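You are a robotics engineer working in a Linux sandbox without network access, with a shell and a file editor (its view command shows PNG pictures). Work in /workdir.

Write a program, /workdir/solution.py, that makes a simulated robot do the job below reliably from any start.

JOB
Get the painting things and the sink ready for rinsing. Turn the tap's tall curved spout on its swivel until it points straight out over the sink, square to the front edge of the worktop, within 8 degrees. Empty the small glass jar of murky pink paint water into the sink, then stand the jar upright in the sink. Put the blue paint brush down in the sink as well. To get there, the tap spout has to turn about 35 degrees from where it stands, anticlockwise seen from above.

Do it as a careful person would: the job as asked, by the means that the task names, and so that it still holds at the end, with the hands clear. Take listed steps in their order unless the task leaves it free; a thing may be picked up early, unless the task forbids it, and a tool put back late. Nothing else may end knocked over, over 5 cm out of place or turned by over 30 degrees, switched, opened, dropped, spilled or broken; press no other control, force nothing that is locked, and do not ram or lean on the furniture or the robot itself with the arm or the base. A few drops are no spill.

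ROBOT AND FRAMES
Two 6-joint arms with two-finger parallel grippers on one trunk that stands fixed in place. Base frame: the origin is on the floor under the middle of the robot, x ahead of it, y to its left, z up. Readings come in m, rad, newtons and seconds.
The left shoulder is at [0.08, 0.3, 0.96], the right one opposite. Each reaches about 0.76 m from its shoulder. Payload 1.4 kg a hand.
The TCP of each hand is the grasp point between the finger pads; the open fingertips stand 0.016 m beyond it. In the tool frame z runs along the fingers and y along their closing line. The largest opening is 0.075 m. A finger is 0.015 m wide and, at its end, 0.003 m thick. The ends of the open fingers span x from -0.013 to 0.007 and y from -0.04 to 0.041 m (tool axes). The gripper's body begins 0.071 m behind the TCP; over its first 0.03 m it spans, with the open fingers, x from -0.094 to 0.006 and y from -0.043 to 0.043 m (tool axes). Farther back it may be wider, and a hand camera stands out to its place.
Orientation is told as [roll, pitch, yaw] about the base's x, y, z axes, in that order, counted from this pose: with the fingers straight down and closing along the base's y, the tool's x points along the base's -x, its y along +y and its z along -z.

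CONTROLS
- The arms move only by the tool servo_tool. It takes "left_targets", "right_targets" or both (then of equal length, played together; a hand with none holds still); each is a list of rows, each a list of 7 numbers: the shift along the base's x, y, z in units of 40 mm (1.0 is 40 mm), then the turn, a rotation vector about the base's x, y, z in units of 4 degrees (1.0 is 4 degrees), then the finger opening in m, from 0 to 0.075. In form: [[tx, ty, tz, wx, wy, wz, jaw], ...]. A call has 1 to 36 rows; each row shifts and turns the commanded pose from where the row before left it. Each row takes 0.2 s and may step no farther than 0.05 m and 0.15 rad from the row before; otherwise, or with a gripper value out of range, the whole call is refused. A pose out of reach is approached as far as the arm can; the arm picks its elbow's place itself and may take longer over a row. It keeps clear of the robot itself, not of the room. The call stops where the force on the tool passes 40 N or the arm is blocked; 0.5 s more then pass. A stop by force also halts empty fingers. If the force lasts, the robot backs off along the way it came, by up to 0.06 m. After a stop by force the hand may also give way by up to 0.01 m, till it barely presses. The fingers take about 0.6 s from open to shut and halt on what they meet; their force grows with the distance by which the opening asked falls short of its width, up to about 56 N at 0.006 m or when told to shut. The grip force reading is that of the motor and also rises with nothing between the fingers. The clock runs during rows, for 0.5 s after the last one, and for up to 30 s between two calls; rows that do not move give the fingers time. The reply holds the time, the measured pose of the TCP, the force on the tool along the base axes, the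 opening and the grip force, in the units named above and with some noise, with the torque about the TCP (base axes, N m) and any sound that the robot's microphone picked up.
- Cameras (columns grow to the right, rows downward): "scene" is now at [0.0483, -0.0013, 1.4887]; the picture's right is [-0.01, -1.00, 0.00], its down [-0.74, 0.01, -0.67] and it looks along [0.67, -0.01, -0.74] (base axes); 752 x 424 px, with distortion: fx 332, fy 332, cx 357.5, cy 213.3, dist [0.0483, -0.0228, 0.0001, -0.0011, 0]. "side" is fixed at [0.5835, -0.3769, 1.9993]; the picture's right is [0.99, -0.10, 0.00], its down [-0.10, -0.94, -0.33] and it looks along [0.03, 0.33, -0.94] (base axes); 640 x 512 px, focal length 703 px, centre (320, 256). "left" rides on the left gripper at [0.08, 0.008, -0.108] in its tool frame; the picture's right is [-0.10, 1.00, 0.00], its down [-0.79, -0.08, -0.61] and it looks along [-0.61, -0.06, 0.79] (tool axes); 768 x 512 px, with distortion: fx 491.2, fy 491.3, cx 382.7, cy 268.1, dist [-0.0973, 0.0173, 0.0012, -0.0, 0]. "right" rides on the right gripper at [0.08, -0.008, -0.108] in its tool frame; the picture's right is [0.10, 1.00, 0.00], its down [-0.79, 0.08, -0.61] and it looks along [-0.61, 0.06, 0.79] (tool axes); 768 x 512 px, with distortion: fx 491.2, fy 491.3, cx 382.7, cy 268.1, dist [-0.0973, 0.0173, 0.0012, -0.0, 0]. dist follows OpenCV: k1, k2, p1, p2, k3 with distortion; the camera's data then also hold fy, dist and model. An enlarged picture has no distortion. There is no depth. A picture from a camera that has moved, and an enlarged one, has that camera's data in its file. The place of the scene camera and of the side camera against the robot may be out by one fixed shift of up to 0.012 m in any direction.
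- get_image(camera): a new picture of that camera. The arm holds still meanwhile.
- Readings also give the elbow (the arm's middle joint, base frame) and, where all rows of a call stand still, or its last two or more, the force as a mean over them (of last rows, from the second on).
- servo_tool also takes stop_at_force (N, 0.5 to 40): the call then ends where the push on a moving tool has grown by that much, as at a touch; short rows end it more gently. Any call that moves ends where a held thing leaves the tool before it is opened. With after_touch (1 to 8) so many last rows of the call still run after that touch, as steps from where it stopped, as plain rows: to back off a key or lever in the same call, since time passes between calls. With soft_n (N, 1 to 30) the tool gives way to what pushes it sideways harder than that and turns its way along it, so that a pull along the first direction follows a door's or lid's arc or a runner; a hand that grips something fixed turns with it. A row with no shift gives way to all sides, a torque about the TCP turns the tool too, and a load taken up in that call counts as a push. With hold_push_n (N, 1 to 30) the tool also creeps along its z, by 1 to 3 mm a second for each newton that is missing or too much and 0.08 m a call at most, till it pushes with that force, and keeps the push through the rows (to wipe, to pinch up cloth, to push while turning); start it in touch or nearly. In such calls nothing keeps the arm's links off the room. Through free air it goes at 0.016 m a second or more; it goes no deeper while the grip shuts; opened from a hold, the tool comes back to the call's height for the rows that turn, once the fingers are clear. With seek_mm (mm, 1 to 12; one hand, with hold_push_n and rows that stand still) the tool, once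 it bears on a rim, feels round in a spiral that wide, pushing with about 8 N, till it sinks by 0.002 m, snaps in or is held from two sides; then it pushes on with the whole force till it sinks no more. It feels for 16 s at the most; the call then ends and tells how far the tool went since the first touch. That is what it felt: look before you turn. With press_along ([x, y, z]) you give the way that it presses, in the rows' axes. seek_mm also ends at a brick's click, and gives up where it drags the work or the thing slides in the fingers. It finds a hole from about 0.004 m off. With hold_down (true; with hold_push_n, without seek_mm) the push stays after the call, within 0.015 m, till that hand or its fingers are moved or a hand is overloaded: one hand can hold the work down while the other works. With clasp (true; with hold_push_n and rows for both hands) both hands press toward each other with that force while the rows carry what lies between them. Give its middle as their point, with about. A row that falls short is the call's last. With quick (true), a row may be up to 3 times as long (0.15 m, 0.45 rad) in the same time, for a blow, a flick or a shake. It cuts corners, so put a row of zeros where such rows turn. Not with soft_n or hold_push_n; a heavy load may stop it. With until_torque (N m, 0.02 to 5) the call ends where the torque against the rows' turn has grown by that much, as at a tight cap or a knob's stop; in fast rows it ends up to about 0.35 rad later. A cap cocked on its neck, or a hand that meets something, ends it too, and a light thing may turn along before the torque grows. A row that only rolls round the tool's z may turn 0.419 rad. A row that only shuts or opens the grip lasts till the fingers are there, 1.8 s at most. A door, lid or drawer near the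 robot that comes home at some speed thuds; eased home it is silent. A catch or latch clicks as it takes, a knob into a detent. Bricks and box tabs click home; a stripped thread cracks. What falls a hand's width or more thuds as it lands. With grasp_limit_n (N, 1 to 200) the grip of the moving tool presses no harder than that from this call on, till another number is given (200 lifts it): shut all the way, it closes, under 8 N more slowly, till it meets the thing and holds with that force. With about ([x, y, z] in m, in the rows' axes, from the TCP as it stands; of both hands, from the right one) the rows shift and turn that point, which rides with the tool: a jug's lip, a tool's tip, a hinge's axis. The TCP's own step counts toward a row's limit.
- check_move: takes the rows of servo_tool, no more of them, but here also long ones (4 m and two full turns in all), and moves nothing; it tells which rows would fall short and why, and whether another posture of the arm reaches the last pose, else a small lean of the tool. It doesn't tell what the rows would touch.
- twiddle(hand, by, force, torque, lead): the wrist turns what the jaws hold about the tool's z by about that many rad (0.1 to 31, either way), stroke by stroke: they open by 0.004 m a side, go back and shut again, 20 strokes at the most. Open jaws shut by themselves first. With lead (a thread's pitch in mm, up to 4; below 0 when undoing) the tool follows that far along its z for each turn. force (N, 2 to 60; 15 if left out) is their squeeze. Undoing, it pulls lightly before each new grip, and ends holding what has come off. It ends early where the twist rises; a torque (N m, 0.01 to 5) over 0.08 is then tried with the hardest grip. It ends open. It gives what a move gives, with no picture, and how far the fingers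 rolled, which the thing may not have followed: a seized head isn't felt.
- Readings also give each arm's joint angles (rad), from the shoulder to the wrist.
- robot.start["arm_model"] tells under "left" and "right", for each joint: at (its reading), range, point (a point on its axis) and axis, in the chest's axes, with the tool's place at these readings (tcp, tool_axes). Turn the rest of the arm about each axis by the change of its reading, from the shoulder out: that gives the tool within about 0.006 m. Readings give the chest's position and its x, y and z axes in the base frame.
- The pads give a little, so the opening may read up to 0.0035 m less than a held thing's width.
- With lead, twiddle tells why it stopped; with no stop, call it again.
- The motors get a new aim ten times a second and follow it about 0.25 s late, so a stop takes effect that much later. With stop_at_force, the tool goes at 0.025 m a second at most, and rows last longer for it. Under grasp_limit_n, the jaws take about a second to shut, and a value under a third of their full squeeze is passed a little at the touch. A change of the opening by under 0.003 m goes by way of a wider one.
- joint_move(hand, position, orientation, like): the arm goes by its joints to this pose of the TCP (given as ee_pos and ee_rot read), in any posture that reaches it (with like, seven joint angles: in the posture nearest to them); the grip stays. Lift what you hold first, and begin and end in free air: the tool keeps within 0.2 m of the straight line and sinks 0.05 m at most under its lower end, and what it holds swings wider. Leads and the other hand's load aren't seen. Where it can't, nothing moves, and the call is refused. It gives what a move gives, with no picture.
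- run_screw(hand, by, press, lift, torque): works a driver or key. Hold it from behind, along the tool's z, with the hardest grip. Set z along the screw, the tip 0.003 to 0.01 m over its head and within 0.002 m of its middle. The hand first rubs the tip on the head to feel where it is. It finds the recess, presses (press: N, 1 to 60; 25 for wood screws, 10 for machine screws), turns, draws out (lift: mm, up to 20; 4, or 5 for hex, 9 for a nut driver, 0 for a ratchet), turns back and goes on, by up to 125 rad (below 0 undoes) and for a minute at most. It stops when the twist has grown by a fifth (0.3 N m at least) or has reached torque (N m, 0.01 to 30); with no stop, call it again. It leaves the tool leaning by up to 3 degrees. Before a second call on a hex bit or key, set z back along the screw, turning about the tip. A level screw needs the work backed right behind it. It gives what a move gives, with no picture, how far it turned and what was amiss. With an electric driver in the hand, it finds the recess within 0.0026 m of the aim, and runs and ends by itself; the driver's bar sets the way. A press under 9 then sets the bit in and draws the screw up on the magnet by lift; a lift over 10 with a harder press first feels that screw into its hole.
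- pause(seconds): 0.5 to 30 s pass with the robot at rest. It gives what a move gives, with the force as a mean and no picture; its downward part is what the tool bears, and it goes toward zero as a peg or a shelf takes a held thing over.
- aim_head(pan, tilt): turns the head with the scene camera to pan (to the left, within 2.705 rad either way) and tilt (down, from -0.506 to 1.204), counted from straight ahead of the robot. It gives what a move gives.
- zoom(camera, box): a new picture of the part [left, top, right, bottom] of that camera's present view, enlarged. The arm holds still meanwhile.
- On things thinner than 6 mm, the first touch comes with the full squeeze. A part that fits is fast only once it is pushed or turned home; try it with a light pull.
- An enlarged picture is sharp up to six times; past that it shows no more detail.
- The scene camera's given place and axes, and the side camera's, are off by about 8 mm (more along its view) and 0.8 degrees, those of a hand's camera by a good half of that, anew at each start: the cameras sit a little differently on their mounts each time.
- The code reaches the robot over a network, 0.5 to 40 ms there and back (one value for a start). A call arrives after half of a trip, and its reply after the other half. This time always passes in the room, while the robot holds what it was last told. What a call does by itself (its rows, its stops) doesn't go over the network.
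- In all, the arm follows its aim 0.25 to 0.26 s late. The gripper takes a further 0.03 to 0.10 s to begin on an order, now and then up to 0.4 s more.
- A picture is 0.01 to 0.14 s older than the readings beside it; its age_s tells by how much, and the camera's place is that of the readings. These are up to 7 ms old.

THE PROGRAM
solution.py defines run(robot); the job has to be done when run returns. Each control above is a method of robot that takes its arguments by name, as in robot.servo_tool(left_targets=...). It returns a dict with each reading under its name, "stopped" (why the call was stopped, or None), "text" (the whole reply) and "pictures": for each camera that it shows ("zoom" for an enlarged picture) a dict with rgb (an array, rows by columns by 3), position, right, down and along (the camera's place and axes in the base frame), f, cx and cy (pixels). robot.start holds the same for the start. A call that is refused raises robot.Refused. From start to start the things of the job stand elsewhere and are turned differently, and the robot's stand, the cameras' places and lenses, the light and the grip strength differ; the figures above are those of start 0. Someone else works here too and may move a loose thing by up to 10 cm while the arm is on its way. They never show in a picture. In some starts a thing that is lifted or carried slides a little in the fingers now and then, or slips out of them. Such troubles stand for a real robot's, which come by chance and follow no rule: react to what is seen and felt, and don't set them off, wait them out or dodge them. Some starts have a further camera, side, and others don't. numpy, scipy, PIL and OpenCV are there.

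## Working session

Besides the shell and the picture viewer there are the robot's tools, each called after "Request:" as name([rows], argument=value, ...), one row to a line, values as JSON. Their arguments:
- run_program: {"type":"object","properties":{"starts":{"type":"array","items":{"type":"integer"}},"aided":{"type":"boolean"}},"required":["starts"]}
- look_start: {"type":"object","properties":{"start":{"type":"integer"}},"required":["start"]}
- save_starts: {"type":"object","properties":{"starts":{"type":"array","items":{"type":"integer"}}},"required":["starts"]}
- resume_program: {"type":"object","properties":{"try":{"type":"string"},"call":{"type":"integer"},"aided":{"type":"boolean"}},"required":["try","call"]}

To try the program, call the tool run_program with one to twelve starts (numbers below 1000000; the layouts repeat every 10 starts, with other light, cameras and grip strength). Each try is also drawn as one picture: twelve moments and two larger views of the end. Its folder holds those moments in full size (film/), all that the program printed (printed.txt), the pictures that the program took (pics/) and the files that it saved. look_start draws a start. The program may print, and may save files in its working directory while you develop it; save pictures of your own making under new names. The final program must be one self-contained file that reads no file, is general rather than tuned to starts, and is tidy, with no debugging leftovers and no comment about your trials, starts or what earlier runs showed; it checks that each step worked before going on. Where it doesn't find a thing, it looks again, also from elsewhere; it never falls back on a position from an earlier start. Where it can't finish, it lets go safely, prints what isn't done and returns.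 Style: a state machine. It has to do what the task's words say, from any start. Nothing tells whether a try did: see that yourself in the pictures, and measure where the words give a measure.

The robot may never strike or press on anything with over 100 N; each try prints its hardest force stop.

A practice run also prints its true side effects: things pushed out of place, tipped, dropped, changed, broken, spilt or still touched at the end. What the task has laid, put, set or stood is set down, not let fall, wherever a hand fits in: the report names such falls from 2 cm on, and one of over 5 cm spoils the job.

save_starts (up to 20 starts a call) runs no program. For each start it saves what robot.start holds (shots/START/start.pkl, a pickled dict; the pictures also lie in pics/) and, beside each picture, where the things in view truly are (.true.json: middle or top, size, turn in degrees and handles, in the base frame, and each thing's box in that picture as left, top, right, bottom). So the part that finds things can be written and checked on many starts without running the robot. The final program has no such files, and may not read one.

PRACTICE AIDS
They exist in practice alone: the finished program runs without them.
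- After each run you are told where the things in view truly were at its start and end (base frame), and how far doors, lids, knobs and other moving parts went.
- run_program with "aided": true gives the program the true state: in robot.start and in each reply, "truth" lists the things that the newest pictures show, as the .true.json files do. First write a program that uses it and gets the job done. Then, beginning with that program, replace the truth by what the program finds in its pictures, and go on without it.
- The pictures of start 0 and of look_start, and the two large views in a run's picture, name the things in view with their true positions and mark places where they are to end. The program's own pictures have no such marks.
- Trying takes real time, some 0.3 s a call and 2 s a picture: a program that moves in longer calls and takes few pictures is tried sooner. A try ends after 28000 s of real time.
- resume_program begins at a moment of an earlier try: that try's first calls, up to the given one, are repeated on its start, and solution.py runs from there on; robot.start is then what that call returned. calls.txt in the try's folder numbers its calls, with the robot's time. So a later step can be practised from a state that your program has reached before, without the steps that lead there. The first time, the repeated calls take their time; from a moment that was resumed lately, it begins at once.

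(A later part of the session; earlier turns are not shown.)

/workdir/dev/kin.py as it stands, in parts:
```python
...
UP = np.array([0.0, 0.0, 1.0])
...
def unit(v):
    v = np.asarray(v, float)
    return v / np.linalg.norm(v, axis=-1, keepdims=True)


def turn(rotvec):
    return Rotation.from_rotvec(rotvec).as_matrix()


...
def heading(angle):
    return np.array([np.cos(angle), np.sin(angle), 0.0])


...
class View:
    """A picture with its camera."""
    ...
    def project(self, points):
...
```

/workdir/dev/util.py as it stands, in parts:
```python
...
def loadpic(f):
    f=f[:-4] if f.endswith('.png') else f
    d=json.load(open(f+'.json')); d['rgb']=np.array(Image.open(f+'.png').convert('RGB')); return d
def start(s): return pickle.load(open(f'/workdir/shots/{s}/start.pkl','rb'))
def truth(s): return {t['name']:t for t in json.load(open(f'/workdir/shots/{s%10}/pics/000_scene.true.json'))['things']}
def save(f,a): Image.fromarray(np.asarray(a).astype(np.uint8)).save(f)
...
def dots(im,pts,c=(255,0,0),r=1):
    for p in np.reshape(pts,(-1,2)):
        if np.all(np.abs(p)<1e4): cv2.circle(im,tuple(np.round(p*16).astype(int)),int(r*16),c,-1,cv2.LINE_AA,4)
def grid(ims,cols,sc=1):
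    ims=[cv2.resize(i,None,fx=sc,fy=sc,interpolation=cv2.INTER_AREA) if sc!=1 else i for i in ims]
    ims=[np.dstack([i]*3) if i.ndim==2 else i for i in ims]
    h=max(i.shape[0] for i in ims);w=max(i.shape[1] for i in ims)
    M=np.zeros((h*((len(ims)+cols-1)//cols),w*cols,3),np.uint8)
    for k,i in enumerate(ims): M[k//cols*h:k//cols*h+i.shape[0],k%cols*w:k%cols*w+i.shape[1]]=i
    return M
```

View /workdir/v/a.png

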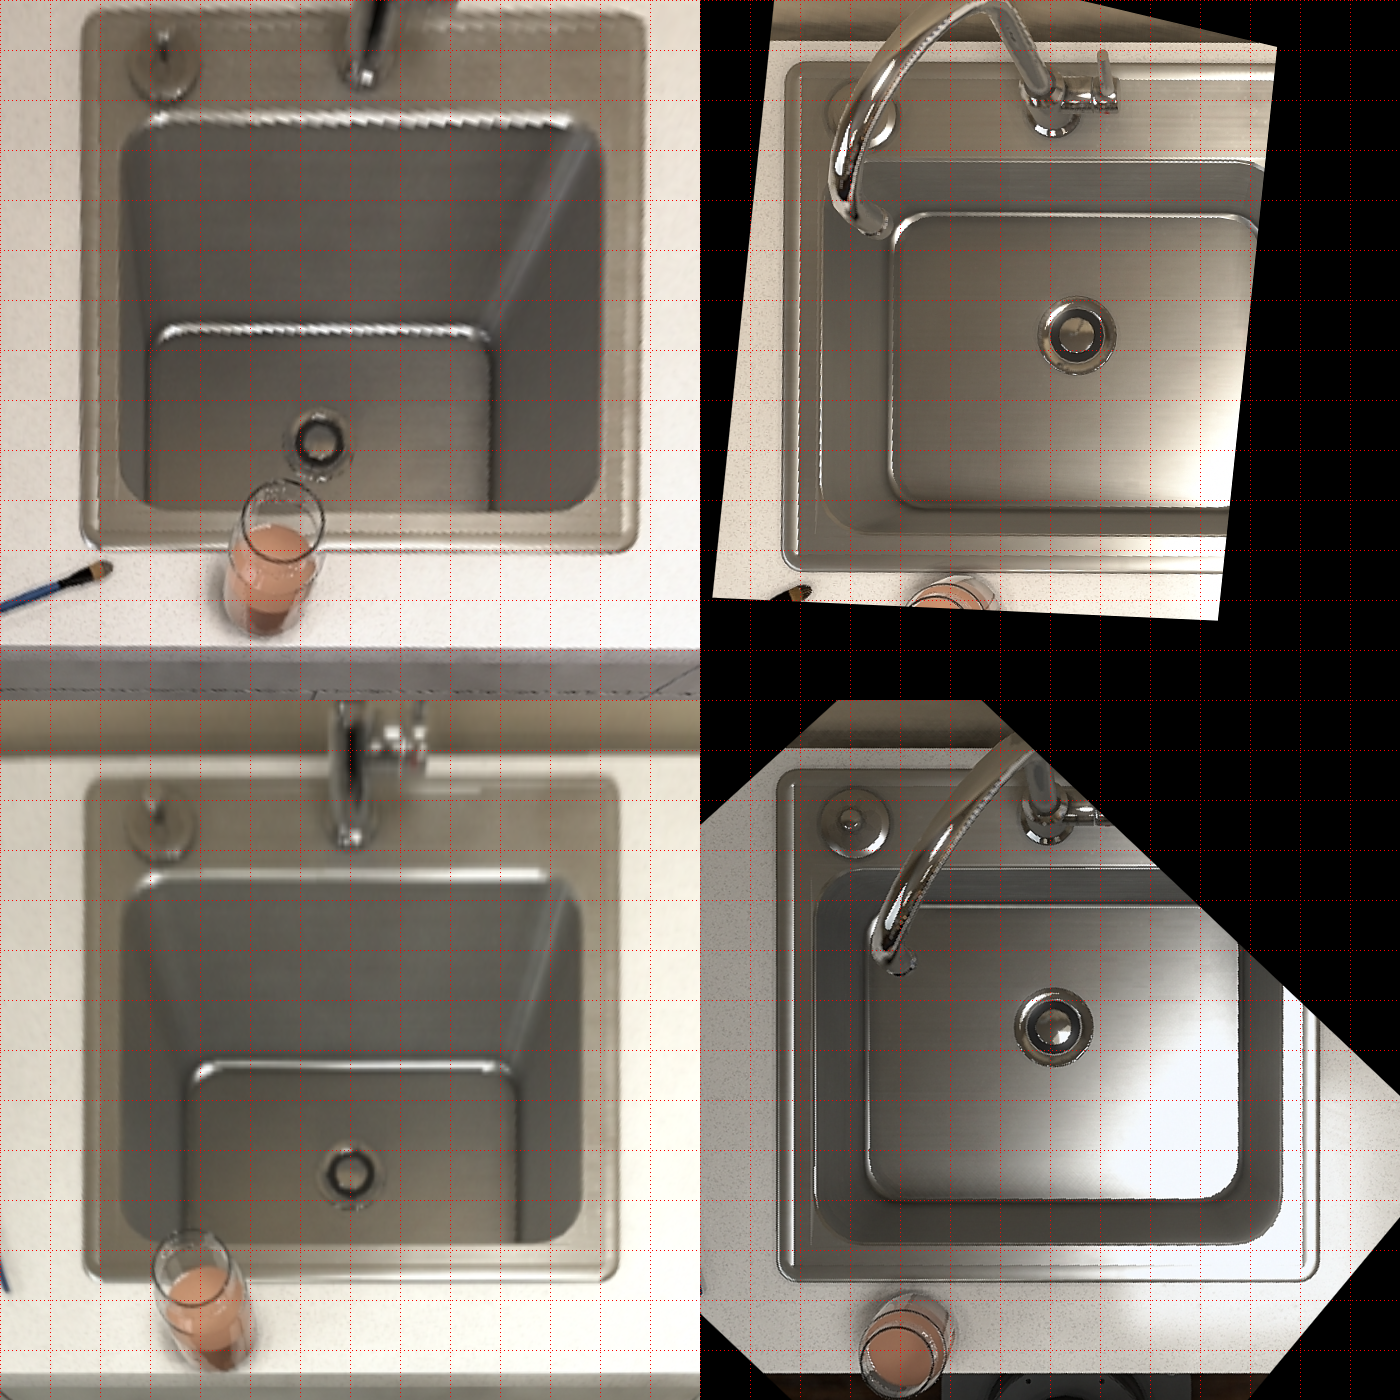

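```bash
cd /workdir/dev; cat > see.py <<'E'
from kin import *
import copy
from scipy.optimize import least_squares

WORKTOP_Z = 0.91
DIM = dict(rf=-0.225, rb=0.285, rs=0.27, wf=-0.317, wb=0.308)

def moved(view, shift, spin):
    other = copy.copy(view)
    other.position = view.position + view.axes @ shift
    other.axes = view.axes @ turn(spin)
    return other

def sample(image, pixels):
    pixels = np.asarray(pixels, np.float32)
    return cv2.remap(image, pixels[..., 0], pixels[..., 1], cv2.INTER_LINEAR,
                     borderMode=cv2.BORDER_CONSTANT, borderValue=(np.nan,) * 3)

def light(view, blur=0.7):
    return cv2.GaussianBlur(np.log(view.rgb.astype(np.float32).mean(2) + 10), (0, 0), blur)

def outline(d=DIM):
    """points, directions with the worktop on their left"""
    f,b,s,wf,wb=[d[k] for k in('rf','rb','rs','wf','wb')]
    m=0.025
    segs=[((f+m,s),(b-m,s),40),((b-m,-s),(f+m,-s),40),((f,-s+m),(f,s-m),30),((b,s-m),(b,-s+m),30),((wf,0.7),(wf,-0.7),70),((wb,-0.8),(wb,0.8),70)]
    P=[];T=[];I=[]
    for i,(a,c,n) in enumerate(segs):
        P.append(np.linspace([*a,0],[*c,0],n));T.append(np.tile(unit(P[-1][1]-P[-1][0]),(n,1)));I+= [i]*n
    return np.vstack(P),np.vstack(T),np.array(I)

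def find_steps(view, image, points, tangents, reach):
    px=view.project(points); t=unit(view.project(points+1e-3*tangents)-px); n=t[:,::-1]*[1,-1]
    off=np.arange(-reach-1,reach+1.01,0.25)
    prof=sample(image,px[:,None]+off[None,:,None]*n[:,None])
    rise=np.nan_to_num(prof[:,8:]-prof[:,:-8]); off=off[4:-4]
    k=(rise*(1-0.5*(off/reach)**2)).argmax(1)
    good=(rise[np.arange(len(k)),k]>0.06)&np.isfinite(prof).all(1)
    return px+off[k,None]*n,n,good

def coarse_sink(view):
    cell=0.01
    X,Y=np.meshgrid(np.arange(0.2,1.3,cell),np.arange(-1.0,1.0,cell),indexing='ij')
    top=sample(light(view),view.project(np.dstack([X,Y,0*X+WORKTOP_Z])))
    top=np.nan_to_num(top,nan=np.nanmedian(top))
    P,T,I=outline(); keep=(I<4)|((I==4)&(np.abs(P[:,1])<0.3)); P,T=P[keep],T[keep]; N=np.cross(UP,T)
    best=(-np.inf,)
    for yaw in np.radians(np.arange(-24,25,3)):
        kernel=np.zeros((101,101),np.float32)
        for sign in(1,-1):
            ij=np.round((P+sign*0.016*N)@turn(yaw*UP).T/cell).astype(int)+50
            np.add.at(kernel,(ij[:,0],ij[:,1]),sign/len(P))
        score=cv2.filter2D(top,-1,kernel,borderType=cv2.BORDER_REPLICATE)
        at=np.unravel_index(score.argmax(),score.shape)
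        best=max(best,(score[at],X[at],Y[at],yaw))
    return best

def fit_sink(view, guess, d=DIM, reaches=(8,5,3,2)):
    P,T,I=outline(d); image=light(view)
    x=np.r_[guess,np.zeros(6)]
    def place(x):
        R=turn(x[2]*UP); return moved(view,x[3:6],x[6:9]),P@R.T+[x[0],x[1],WORKTOP_Z],T@R.T
    for reach in reaches:
        v,p,t=place(x); seen,n,good=find_steps(v,image,p,t,reach)
        def res(x):
            v,p,_=place(x); e=((v.project(p)-seen)*n).sum(1)[good]
            s=reach/4
            return np.r_[e/np.sqrt(1+(e/s)**2)/0.7,x[3:6]/0.01,x[6:9]/0.015,x[2]/0.015]
        x=least_squares(res,x,x_scale=0.01).x
    v,p,_=place(x); e=((v.project(p)-seen)*n).sum(1)
    return x,v,p,seen,n,good,e,I
E
cat > t3.py <<'E'
from see import *; from util import *
np.set_printoptions(precision=4,suppress=True,linewidth=200)
obs=[]
for s in range(20):
    c=truth(s)['sink bowl inside']['top']
    for cam in('scene','side'):
        v=View(start(s)['pictures'][cam])
        g=coarse_sink(v) if cam=='scene' else (0,c[0],c[1],0)
        x,v2,p,seen,n,good,e,I=fit_sink(v,g[1:],reaches=(8,5,3,2) if cam=='scene' else (16,10,6,3,2))
        ok=good&(np.abs(e)<1.2)
        print(s,cam,np.round(g[0],2),'coarse',(np.array(g[1:3])-c[:2]).round(3),np.degrees(g[3]).round(),'fit',(x[:2]-c[:2])*1e3//1,np.degrees(x[2]).round(1),(v2.position-v.position)*1e3//1,np.degrees(x[6:]).round(1),[int(ok[I==i].sum()) for i in range(6)],np.array([np.median(e[ok&(I==i)]) if (ok&(I==i)).any() else 0 for i in range(6)]).round(1))
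        obs.append((s,cam,x,seen,n,ok))
pickle.dump(obs,open('obs.pkl','wb'))
E
time python3 t3.py
```

```text
0 scene 0.37 coarse [-0.147  0.01 ] 0.0 fit [-139.    4.] -0.2 [ 0. -1. 14.] [ 0.5 -0.1 -0.1] [25, 15, 1, 0, 44, 9] [ 0.  -0.   0.5  0.  -0.  -0. ]
0 side 0 coarse [0. 0.] 0.0 fit [ 5. 15.] -0.2 [ 0. -1. -6.] [ 0.9  0.1 -0.2] [40, 0, 25, 24, 32, 31] [-0.   0.  -0.3 -0.4 -0.2 -0.3]
1 scene 0.38 coarse [-0.027  0.01 ] -3.0 fit [-2. 49.] -1.5 [ -1.  -1. -13.] [ 0.7 -2.4  0.2] [22, 9, 13, 24, 24, 67] [ 0.  -0.1  0.3 -0.5  0.1 -0. ]
1 side 0 coarse [0. 0.] 0.0 fit [-6.  8.] -0.1 [ 0. -1. -5.] [-0.3  0.4 -0.3] [39, 40, 23, 30, 55, 20] [-0.  -0.  -0.8  0.  -0.  -1.1]
2 scene 0.42 coarse [0.013 0.01 ] 0.0 fit [21. -3.] 0.1 [ 0.  0. -1.] [0.1 0.1 0.1] [40, 40, 15, 24, 37, 58] [-0.   0.  -1.  -0.8  0.  -0.2]
2 side 0 coarse [0. 0.] 0.0 fit [6. 1.] 0.0 [  0.  -1. -13.] [0.4 0.  0. ] [40, 38, 30, 26, 11, 1] [ 0.   0.   0.  -0.  -1.1  0.7]
3 scene 0.32 coarse [-0.007  0.   ] 0.0 fit [-19.  15.] -0.0 [ -1.  -1. -16.] [ 0.4 -0.5  0.5] [40, 33, 7, 24, 34, 68] [-0.  -0.  -0.8 -0.5 -0.  -0. ]
3 side 0 coarse [0. 0.] 0.0 fit [-8. 10.] 0.1 [0. 0. 2.] [0.2 0.  0.1] [40, 0, 26, 1, 33, 35] [-0.   0.  -0.2 -1.  -0.2  0. ]
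4 scene 0.4 coarse [-0.017  0.   ] 0.0 fit [-5.  2.] -0.1 [0. 0. 0.] [ 0.3 -0.2  0.1] [40, 40, 26, 24, 33, 63] [ 0.  -0.  -0.9 -0.5 -0.1 -0. ]
4 side 0 coarse [0. 0.] 0.0 fit [-8. 11.] -0.0 [  0.   0. -11.] [ 0.4  0.3 -0.1] [40, 20, 30, 14, 18, 1] [-0.  -0.  -0.3  0.  -0.4 -0. ]
5 scene 0.34 coarse [0.033 0.03 ] 0.0 fit [60. 14.] 0.2 [ 0. -1. 13.] [0.2 0.3 0. ] [40, 30, 25, 27, 4, 66] [-0.  -0.   0.  -0.5 -0.2  0. ]
5 side 0 coarse [0. 0.] 0.0 fit [4. 4.] -0.0 [  0.  -1. -17.] [ 0.8 -0.3  0.1] [40, 40, 19, 26, 36, 34] [-0.2 -0.  -1.  -0.1 -0.  -0.3]
6 scene 0.29 coarse [ 0.003 -0.03 ] 0.0 fit [-13. -32.] -0.2 [ 0. -1.  4.] [-1.   0.1 -0.4] [30, 5, 13, 25, 54, 65] [ 0.   0.1 -0.8 -0.8  0.   0. ]
6 side 0 coarse [0. 0.] 0.0 fit [-8. 15.] -0.3 [ 0. -1.  0.] [-0.9 -0.4 -0.2] [40, 40, 23, 6, 32, 42] [ 0.   0.  -0.2 -1.  -0.3  0. ]
7 scene 0.43 coarse [-0.017  0.01 ] 0.0 fit [-4. -4.] -0.1 [ 0. -1.  0.] [ 0.5  0.1 -0.3] [40, 40, 18, 26, 45, 63] [ 0.  -0.  -0.8 -0.5  0.  -0.2]
7 side 0 coarse [0. 0.] 0.0 fit [-5.  6.] 0.0 [  0.  -1. -15.] [-0.2  0.5 -0. ] [40, 40, 30, 27, 36, 10] [-0.   0.  -0.2  0.  -0.6 -1.1]
8 scene 0.27 coarse [ 0.583 -0.13 ] 0.0 fit [ 585. -142.] -0.0 [-1. -1. -1.] [-0.1 -0.4  0.4] [31, 0, 1, 1, 21, 3] [-0.   0.  -1.  -0.9  0.  -0.1]
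8 side 0 coarse [0. 0.] 0.0 fit [7. 6.] -0.0 [  0.  -1. -12.] [ 0.3 -0.  -0. ] [40, 20, 28, 28, 30, 10] [-0.  -0.1 -0.  -0.  -0.7 -1.1]
9 scene 0.32 coarse [-0.007 -0.35 ] 0.0 fit [  -5. -358.] 0.2 [ 0.  0. -2.] [-0.1  0.   0.2] [16, 0, 2, 10, 58, 64] [ 0.   0.   0.3 -0.5 -0.  -0. ]
9 side 0 coarse [0. 0.] 0.0 fit [ 1. 11.] -0.1 [ 0. -1.  1.] [-0.5 -0.1 -0.1] [40, 40, 24, 16, 31, 41] [ 0.   0.  -0.  -1.1 -0.3 -0.1]
10 scene 0.42 coarse [-0.157  0.   ] 0.0 fit [-136.  -18.] -0.1 [ 0. -1. 18.] [ 1.1  0.5 -0.7] [27, 18, 2, 0, 44, 8] [0.  0.  1.1 0.  0.  0.1]
10 side 0 coarse [0. 0.] 0.0 fit [ 3. 17.] -0.0 [ 0. -1.  3.] [ 0.9 -1.   0.1] [40, 39, 29, 26, 23, 22] [-0.   0.  -0.2 -0.3 -0.3 -0.5]
11 scene 0.34 coarse [-0.017  0.02 ] -6.0 fit [-27.  15.] -1.2 [ 0. -1. -6.] [-0.9 -0.2 -1.7] [26, 11, 3, 20, 13, 15] [ 0.  -0.  -0.1 -0.1  0.  -0.5]
11 side 0 coarse [0. 0.] 0.0 fit [-12.  -1.] 0.0 [ 0. -1.  6.] [-0.2  0.2 -0. ] [39, 40, 24, 30, 54, 0] [-0.  -0.  -0.8  0.1  0.   0. ]
12 scene 0.41 coarse [0.003 0.01 ] 0.0 fit [3. 5.] 0.2 [-1. -1. -3.] [0.3 0.3 0. ] [40, 40, 17, 24, 39, 64] [ 0.  -0.  -0.8 -0.3  0.   0. ]
12 side 0 coarse [0. 0.] 0.0 fit [ 4. 11.] -0.3 [ 0. -1.  0.] [ 0.2  0.2 -0.4] [37, 40, 30, 24, 36, 45] [-0.2 -0.  -0.1 -0.8 -0.6 -0.2]
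13 scene 0.31 coarse [0.103 0.   ] 0.0 fit [145.   4.] -0.0 [ 0. -1.  2.] [ 2.3  0.1 -0.1] [40, 27, 2, 24, 7, 67] [-0.  -0.1  0.2  0.  -0.1 -0.1]
13 side 0 coarse [0. 0.] 0.0 fit [ -1. -10.] 0.1 [ 0. -1. -1.] [-0.2 -0.3  0.2] [40, 0, 24, 8, 30, 35] [ 0.   0.  -0.2 -1.1 -0.2  0. ]
14 scene 0.4 coarse [0.023 0.02 ] 0.0 fit [3. 2.] 0.1 [  0.   0. -20.] [-0.4  0.5 -0.4] [40, 40, 23, 25, 44, 69] [-0.   0.  -0.7 -0.2 -0.  -0.1]
14 side 0 coarse [0. 0.] 0.0 fit [ 6. -8.] -0.1 [ 0.  0. 26.] [-0.1 -0.2 -0.1] [40, 25, 30, 11, 31, 0] [ 0. -0. -0. -0. -0.  0.]
15 scene 0.32 coarse [0.003 0.03 ] 0.0 fit [-8. 41.] 0.3 [ 0. -1. -3.] [-0.4 -0.1  0.5] [0, 28, 18, 23, 47, 68] [ 0.   0.  -0.5 -0.7 -0.  -0. ]
15 side 0 coarse [0. 0.] 0.0 fit [-3. 14.] -0.1 [  0.  -1. -12.] [ 0.  -0.5  0.1] [40, 20, 26, 27, 30, 24] [ 0.  -0.2  0.  -0.  -0.6 -0.4]
16 scene 0.29 coarse [ 0.023 -0.03 ] -3.0 fit [ 15. -32.] 0.2 [-1. -1. -4.] [-0.4  0.1  0.2] [29, 5, 14, 24, 57, 66] [ 0.   0.1 -1.  -0.8  0.   0. ]
16 side 0 coarse [0. 0.] 0.0 fit [-20.  10.] -0.2 [ 0. -1. -9.] [ 0.5 -1.  -0.1] [40, 17, 21, 25, 36, 29] [ 0.   0.  -0.2 -0.3 -0.1 -0.2]
17 scene 0.44 coarse [-0.007  0.   ] 0.0 fit [-2.  0.] 0.2 [ 0.  0. -3.] [0.4 0.  0.2] [40, 40, 15, 26, 36, 59] [-0.   0.  -0.8 -0.4  0.   0. ]
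17 side 0 coarse [0. 0.] 0.0 fit [-3. 24.] -0.1 [-1.  0. -2.] [ 0.2 -0.8 -0. ] [40, 40, 30, 27, 27, 27] [ 0.1 -0.  -0.1 -0.4 -1.  -0.4]
18 scene 0.33 coarse [0.023 0.   ] 0.0 fit [3. 4.] -0.1 [-1. -1. -9.] [-0.4  0.  -0.2] [40, 34, 12, 24, 45, 67] [-0.   0.  -0.9 -0.7  0.  -0.2]
18 side 0 coarse [0. 0.] 0.0 fit [-3. 10.] 0.2 [ 0. -1. -8.] [ 0.6 -1.   0.5] [40, 40, 28, 28, 27, 31] [-0.   0.  -0.2 -0.2 -1.1 -0.5]
19 scene 0.31 coarse [-0.027  0.   ] 0.0 fit [-47.   1.] -0.3 [  0.   0. -11.] [-0.7  0.7 -1.1] [39, 8, 20, 23, 28, 56] [-0.   0.2  0.3 -0.8  0.2  0. ]
19 side 0 coarse [0. 0.] 0.0 fit [-39.  35.] -0.1 [ 0. -1. -8.] [ 1.2  1.2 -0.4] [0, 29, 23, 25, 54, 0] [ 0.  -0.  -0.3  0.  -0.   0. ]
real	0m4.197s
user	0m4.259s
sys	0m0.084s
```

```bash
cd /workdir/dev; cat > t4.py <<'E'
from see import *; from util import *
np.set_printoptions(precision=4,suppress=True,linewidth=200)
obs=[o for o in pickle.load(open('obs.pkl','rb')) if o[5].sum()>125 and np.abs(o[2][:2]-truth(o[0])['sink bowl inside']['top'][:2]).max()<0.033]
V=[View(start(o[0])['pictures'][o[1]]) for o in obs]; C=[np.array(truth(o[0])['sink bowl inside']['top'][:2]) for o in obs]
for s in (0,1,4):
    import glob
    fs=sorted(glob.glob(f'../runs/003_start{s}/pics/*zoom.png'))
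    for f,cam in((fs[0],'scenez'),(fs[3],'sidez')):
        v=View(loadpic(f)); c=np.array(truth(s)['sink bowl inside']['top'][:2])
        x,v2,p,seen,n,good,e,I=fit_sink(v,[c[0]+(0.03 if s==0 and cam=='scenez' else 0),c[1],0],reaches=(24,16,10,6,3,3))
        print(s,cam,(good&(abs(e)<2)).sum(),x[:2]-c)
        obs.append((s,cam,x,seen,n,good&(abs(e)<2))); V.append(v); C.append(c)
keys=list(DIM)
for sel in (('scene',),('side',),('scenez','sidez'),('side','scenez','sidez','scene')):
    idx=[i for i,o in enumerate(obs) if o[1] in sel]
    def res(z):
        P,T,I=outline(dict(zip(keys,z[:5]))); out=[]
        for k,i in enumerate(idx):
            x=z[5+6*k:11+6*k]; s,cam,_,seen,n,ok=obs[i]
            e=((moved(V[i],x[:3],x[3:]).project(P+[*C[i],0.91])-seen)*n).sum(1)[ok]
            out+=[e/0.7,x[:3]/0.009,x[3:]/0.010]
        return np.concatenate(out)
    z=least_squares(res,np.r_[list(DIM.values()),np.zeros(6*len(idx))],x_scale=0.01).x
    X=z[5:].reshape(-1,6)
    print(sel,len(idx),z[:5],z[1]-z[0],z[4]-z[3],z[0]-z[3],'\n  mean',X[:,:3].mean(0),np.degrees(X[:,3:]).mean(0),'sd',X[:,:3].std(0),np.degrees(X[:,3:]).std(0))
E
time python3 t4.py
```

```text
0 scenez 150 [0.0016 0.0022]
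0 sidez 101 [0.0137 0.0167]
1 scenez 173 [0.0049 0.0118]
1 sidez 163 [ 0.0002 -0.05  ]
4 scenez 165 [-0.0038  0.0037]
4 sidez 123 [-0.0103 -0.007 ]
('scene',) 10 [-0.2266  0.287   0.2704 -0.317   0.3066] 0.51367601970443 0.6235275789875127 0.09033569877116601 
  mean [-0.0033  0.0028  0.0007] [-0.1716  0.0752 -0.0106] sd [0.0149 0.0079 0.0099] [0.486  0.3026 0.3613]
('side',) 18 [-0.2253  0.2871  0.2711 -0.3162  0.3084] 0.5124695231981482 0.6246132597226242 0.09091390520173959 
  mean [ 0.0002  0.0008 -0.0001] [ 0.032  -0.1074 -0.0775] sd [0.0061 0.0071 0.0094] [0.365  0.3236 0.297 ]
('scenez', 'sidez') 6 [-0.2238  0.2861  0.2689 -0.3141  0.3066] 0.5099070815936659 0.6207033704883285 0.0902842808951865 
  mean [0.0042 0.0097 0.0015] [ 0.4032 -0.1226 -0.0536] sd [0.0092 0.0178 0.0114] [0.9016 0.6001 0.2254]
('side', 'scenez', 'sidez', 'scene') 34 [-0.2252  0.2868  0.2706 -0.3159  0.3077] 0.5120024355927488 0.6236073734600087 0.09073314035543764 
  mean [-0.0003  0.0024  0.0003] [ 0.0127 -0.0456 -0.0611] sd [0.0106 0.0111 0.0102] [0.5985 0.3797 0.3105]
real	0m4.741s
user	0m6.660s
sys	0m0.180s
```

```bash
cd /workdir/dev; sed -i 's/^DIM = .*/DIM = dict(rf=-0.2255, rb=0.2865, rs=0.271, wf=-0.3165, wb=0.308)/' see.py; cat > t5.py <<'E'
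from see import *; from util import *
import glob
np.set_printoptions(precision=4,suppress=True,linewidth=200)
def calibrated(s):
    fs=sorted(glob.glob(f'../runs/003_start{s}/pics/*zoom.png')); c=np.array(truth(s)['sink bowl inside']['top'][:2]); out={}
    for cam,k in(('scene',0),('side',3)):
        v=View(loadpic(sorted(glob.glob(f'../runs/003_start{s}/pics/0[01]*{cam}.png'))[-1]))
        g=coarse_sink(v)[1:] if cam=='scene' else [*c,0]
        x,v2,p,seen,n,good,e,I=fit_sink(v,g,reaches=(12,8,5,3,2,2))
        print(s,cam,(good&(abs(e)<1)).sum(),x[:2]-c)
        R=turn(-x[2]*UP)
        for name,j in(('tap',1),('jar',2),('sink',0)):
            z=moved(View(loadpic(fs[k+j])),x[3:6],x[6:9])
            z.position=R@(z.position-[x[0],x[1],0])+[*c,0]; z.axes=R@z.axes
            out[cam,name]=z
    return out
if __name__=='__main__':
  ims=[]
  for s in(0,4):
    V=calibrated(s); j=np.array(truth(s)['rinse jar']['centre'])
    for cam in('scene','side'):
        v=V[cam,'jar']; im=cv2.resize(v.rgb,None,fx=1.5,fy=1.5,interpolation=cv2.INTER_CUBIC)
        a=np.linspace(0,2*np.pi,37)
        for r,z,col in((0.034,1.005,(0,255,0)),(0.034,0.99,(0,255,255)),(0.041,0.978,(255,0,0)),(0.041,0.914,(0,0,255)),(0.038,0.955,(255,255,0))):
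            dots(im,(v.project(np.c_[j[0]+r*np.cos(a),j[1]+r*np.sin(a),z+0*a])+.5)*1.5-.5,col,1.3)
        c=(v.project(j)*1.5).astype(int); ims.append(im[max(c[1]-330,0):c[1]+300,max(c[0]-300,0):c[0]+300])
  save('../v/a.png',grid(ims,2))
E
python3 t5.py
```

```text
0 scene 251 [ 0.003  -0.0022]
0 side 168 [0.0067 0.003 ]
4 scene 260 [-0.0027  0.0032]
4 side 152 [-0.0193  0.0009]
```

View /workdir/v/a.png

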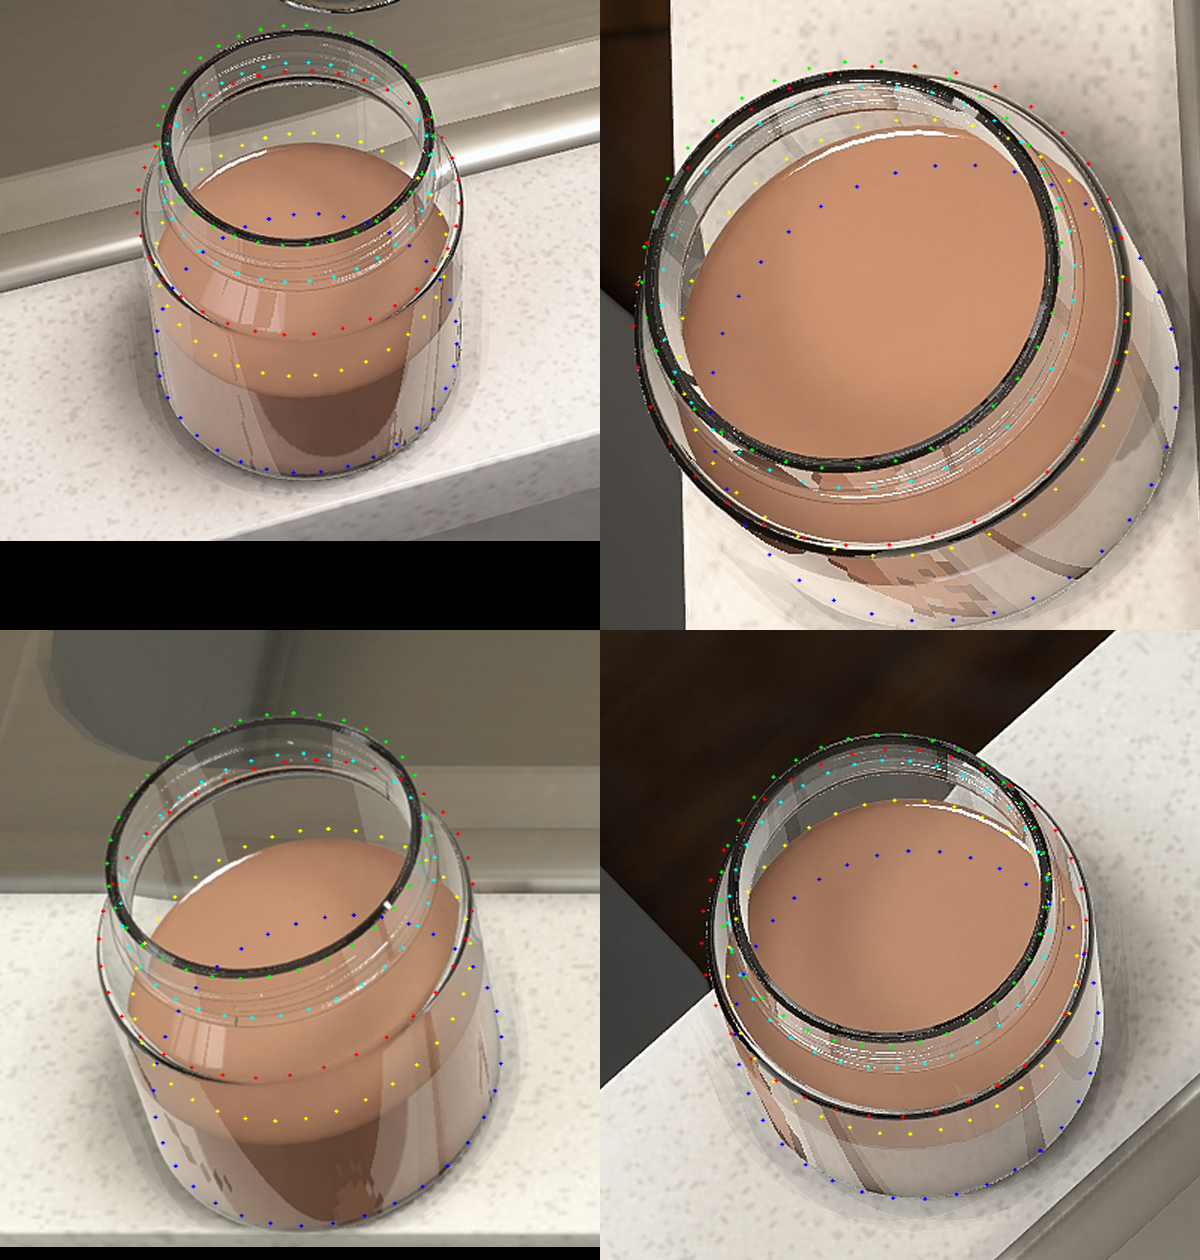

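```bash
cd /workdir/dev; cat > t6.py <<'E'
from t5 import *
ims=[]
for s in(0,1,4):
    V=calibrated(s); pv=np.array(truth(s)['tap spout']['pivot']); c=np.array(truth(s)['sink bowl inside']['top'])
    v=V['scene','tap']
    Z,Rr=np.meshgrid(np.arange(1.35,0.9,-0.001),np.arange(0.25,-0.05,-0.001),indexing='ij')
    h=heading(np.radians(145))
    px=v.project(np.stack([pv[0]+Rr*h[0],pv[1]+Rr*h[1],Z],-1)).astype(np.float32)
    im=cv2.remap(v.rgb,px[...,0],px[...,1],cv2.INTER_LINEAR)
    for k in range(0,450,50): im[k,::4]=(255,0,0)
    for k in range(0,300,50): im[::4,k]=(255,0,0)
    ims.append(im)
for s in(0,1,4):
    V=calibrated(s); c=np.array(truth(s)['sink bowl inside']['top']); v=V['scene' if s==0 else 'side','sink']
    X,Y=np.meshgrid(np.arange(0.25,-0.2,-0.001),np.arange(0.25,-0.05,-0.001),indexing='ij')
    px=v.project(np.stack([X+c[0],Y+c[1],0*X+0.74],-1)).astype(np.float32)
    im=cv2.remap(v.rgb,px[...,0],px[...,1],cv2.INTER_LINEAR)
    for k in range(0,450,50): im[k,::4]=(255,0,0)
    for k in range(0,300,50): im[::4,k]=(255,0,0)
    ims.append(im)
save('../v/a.png',cv2.resize(grid(ims,3),None,fx=1.25,fy=1.25))
E
python3 t6.py >/dev/null
```

```text
(no output)
```

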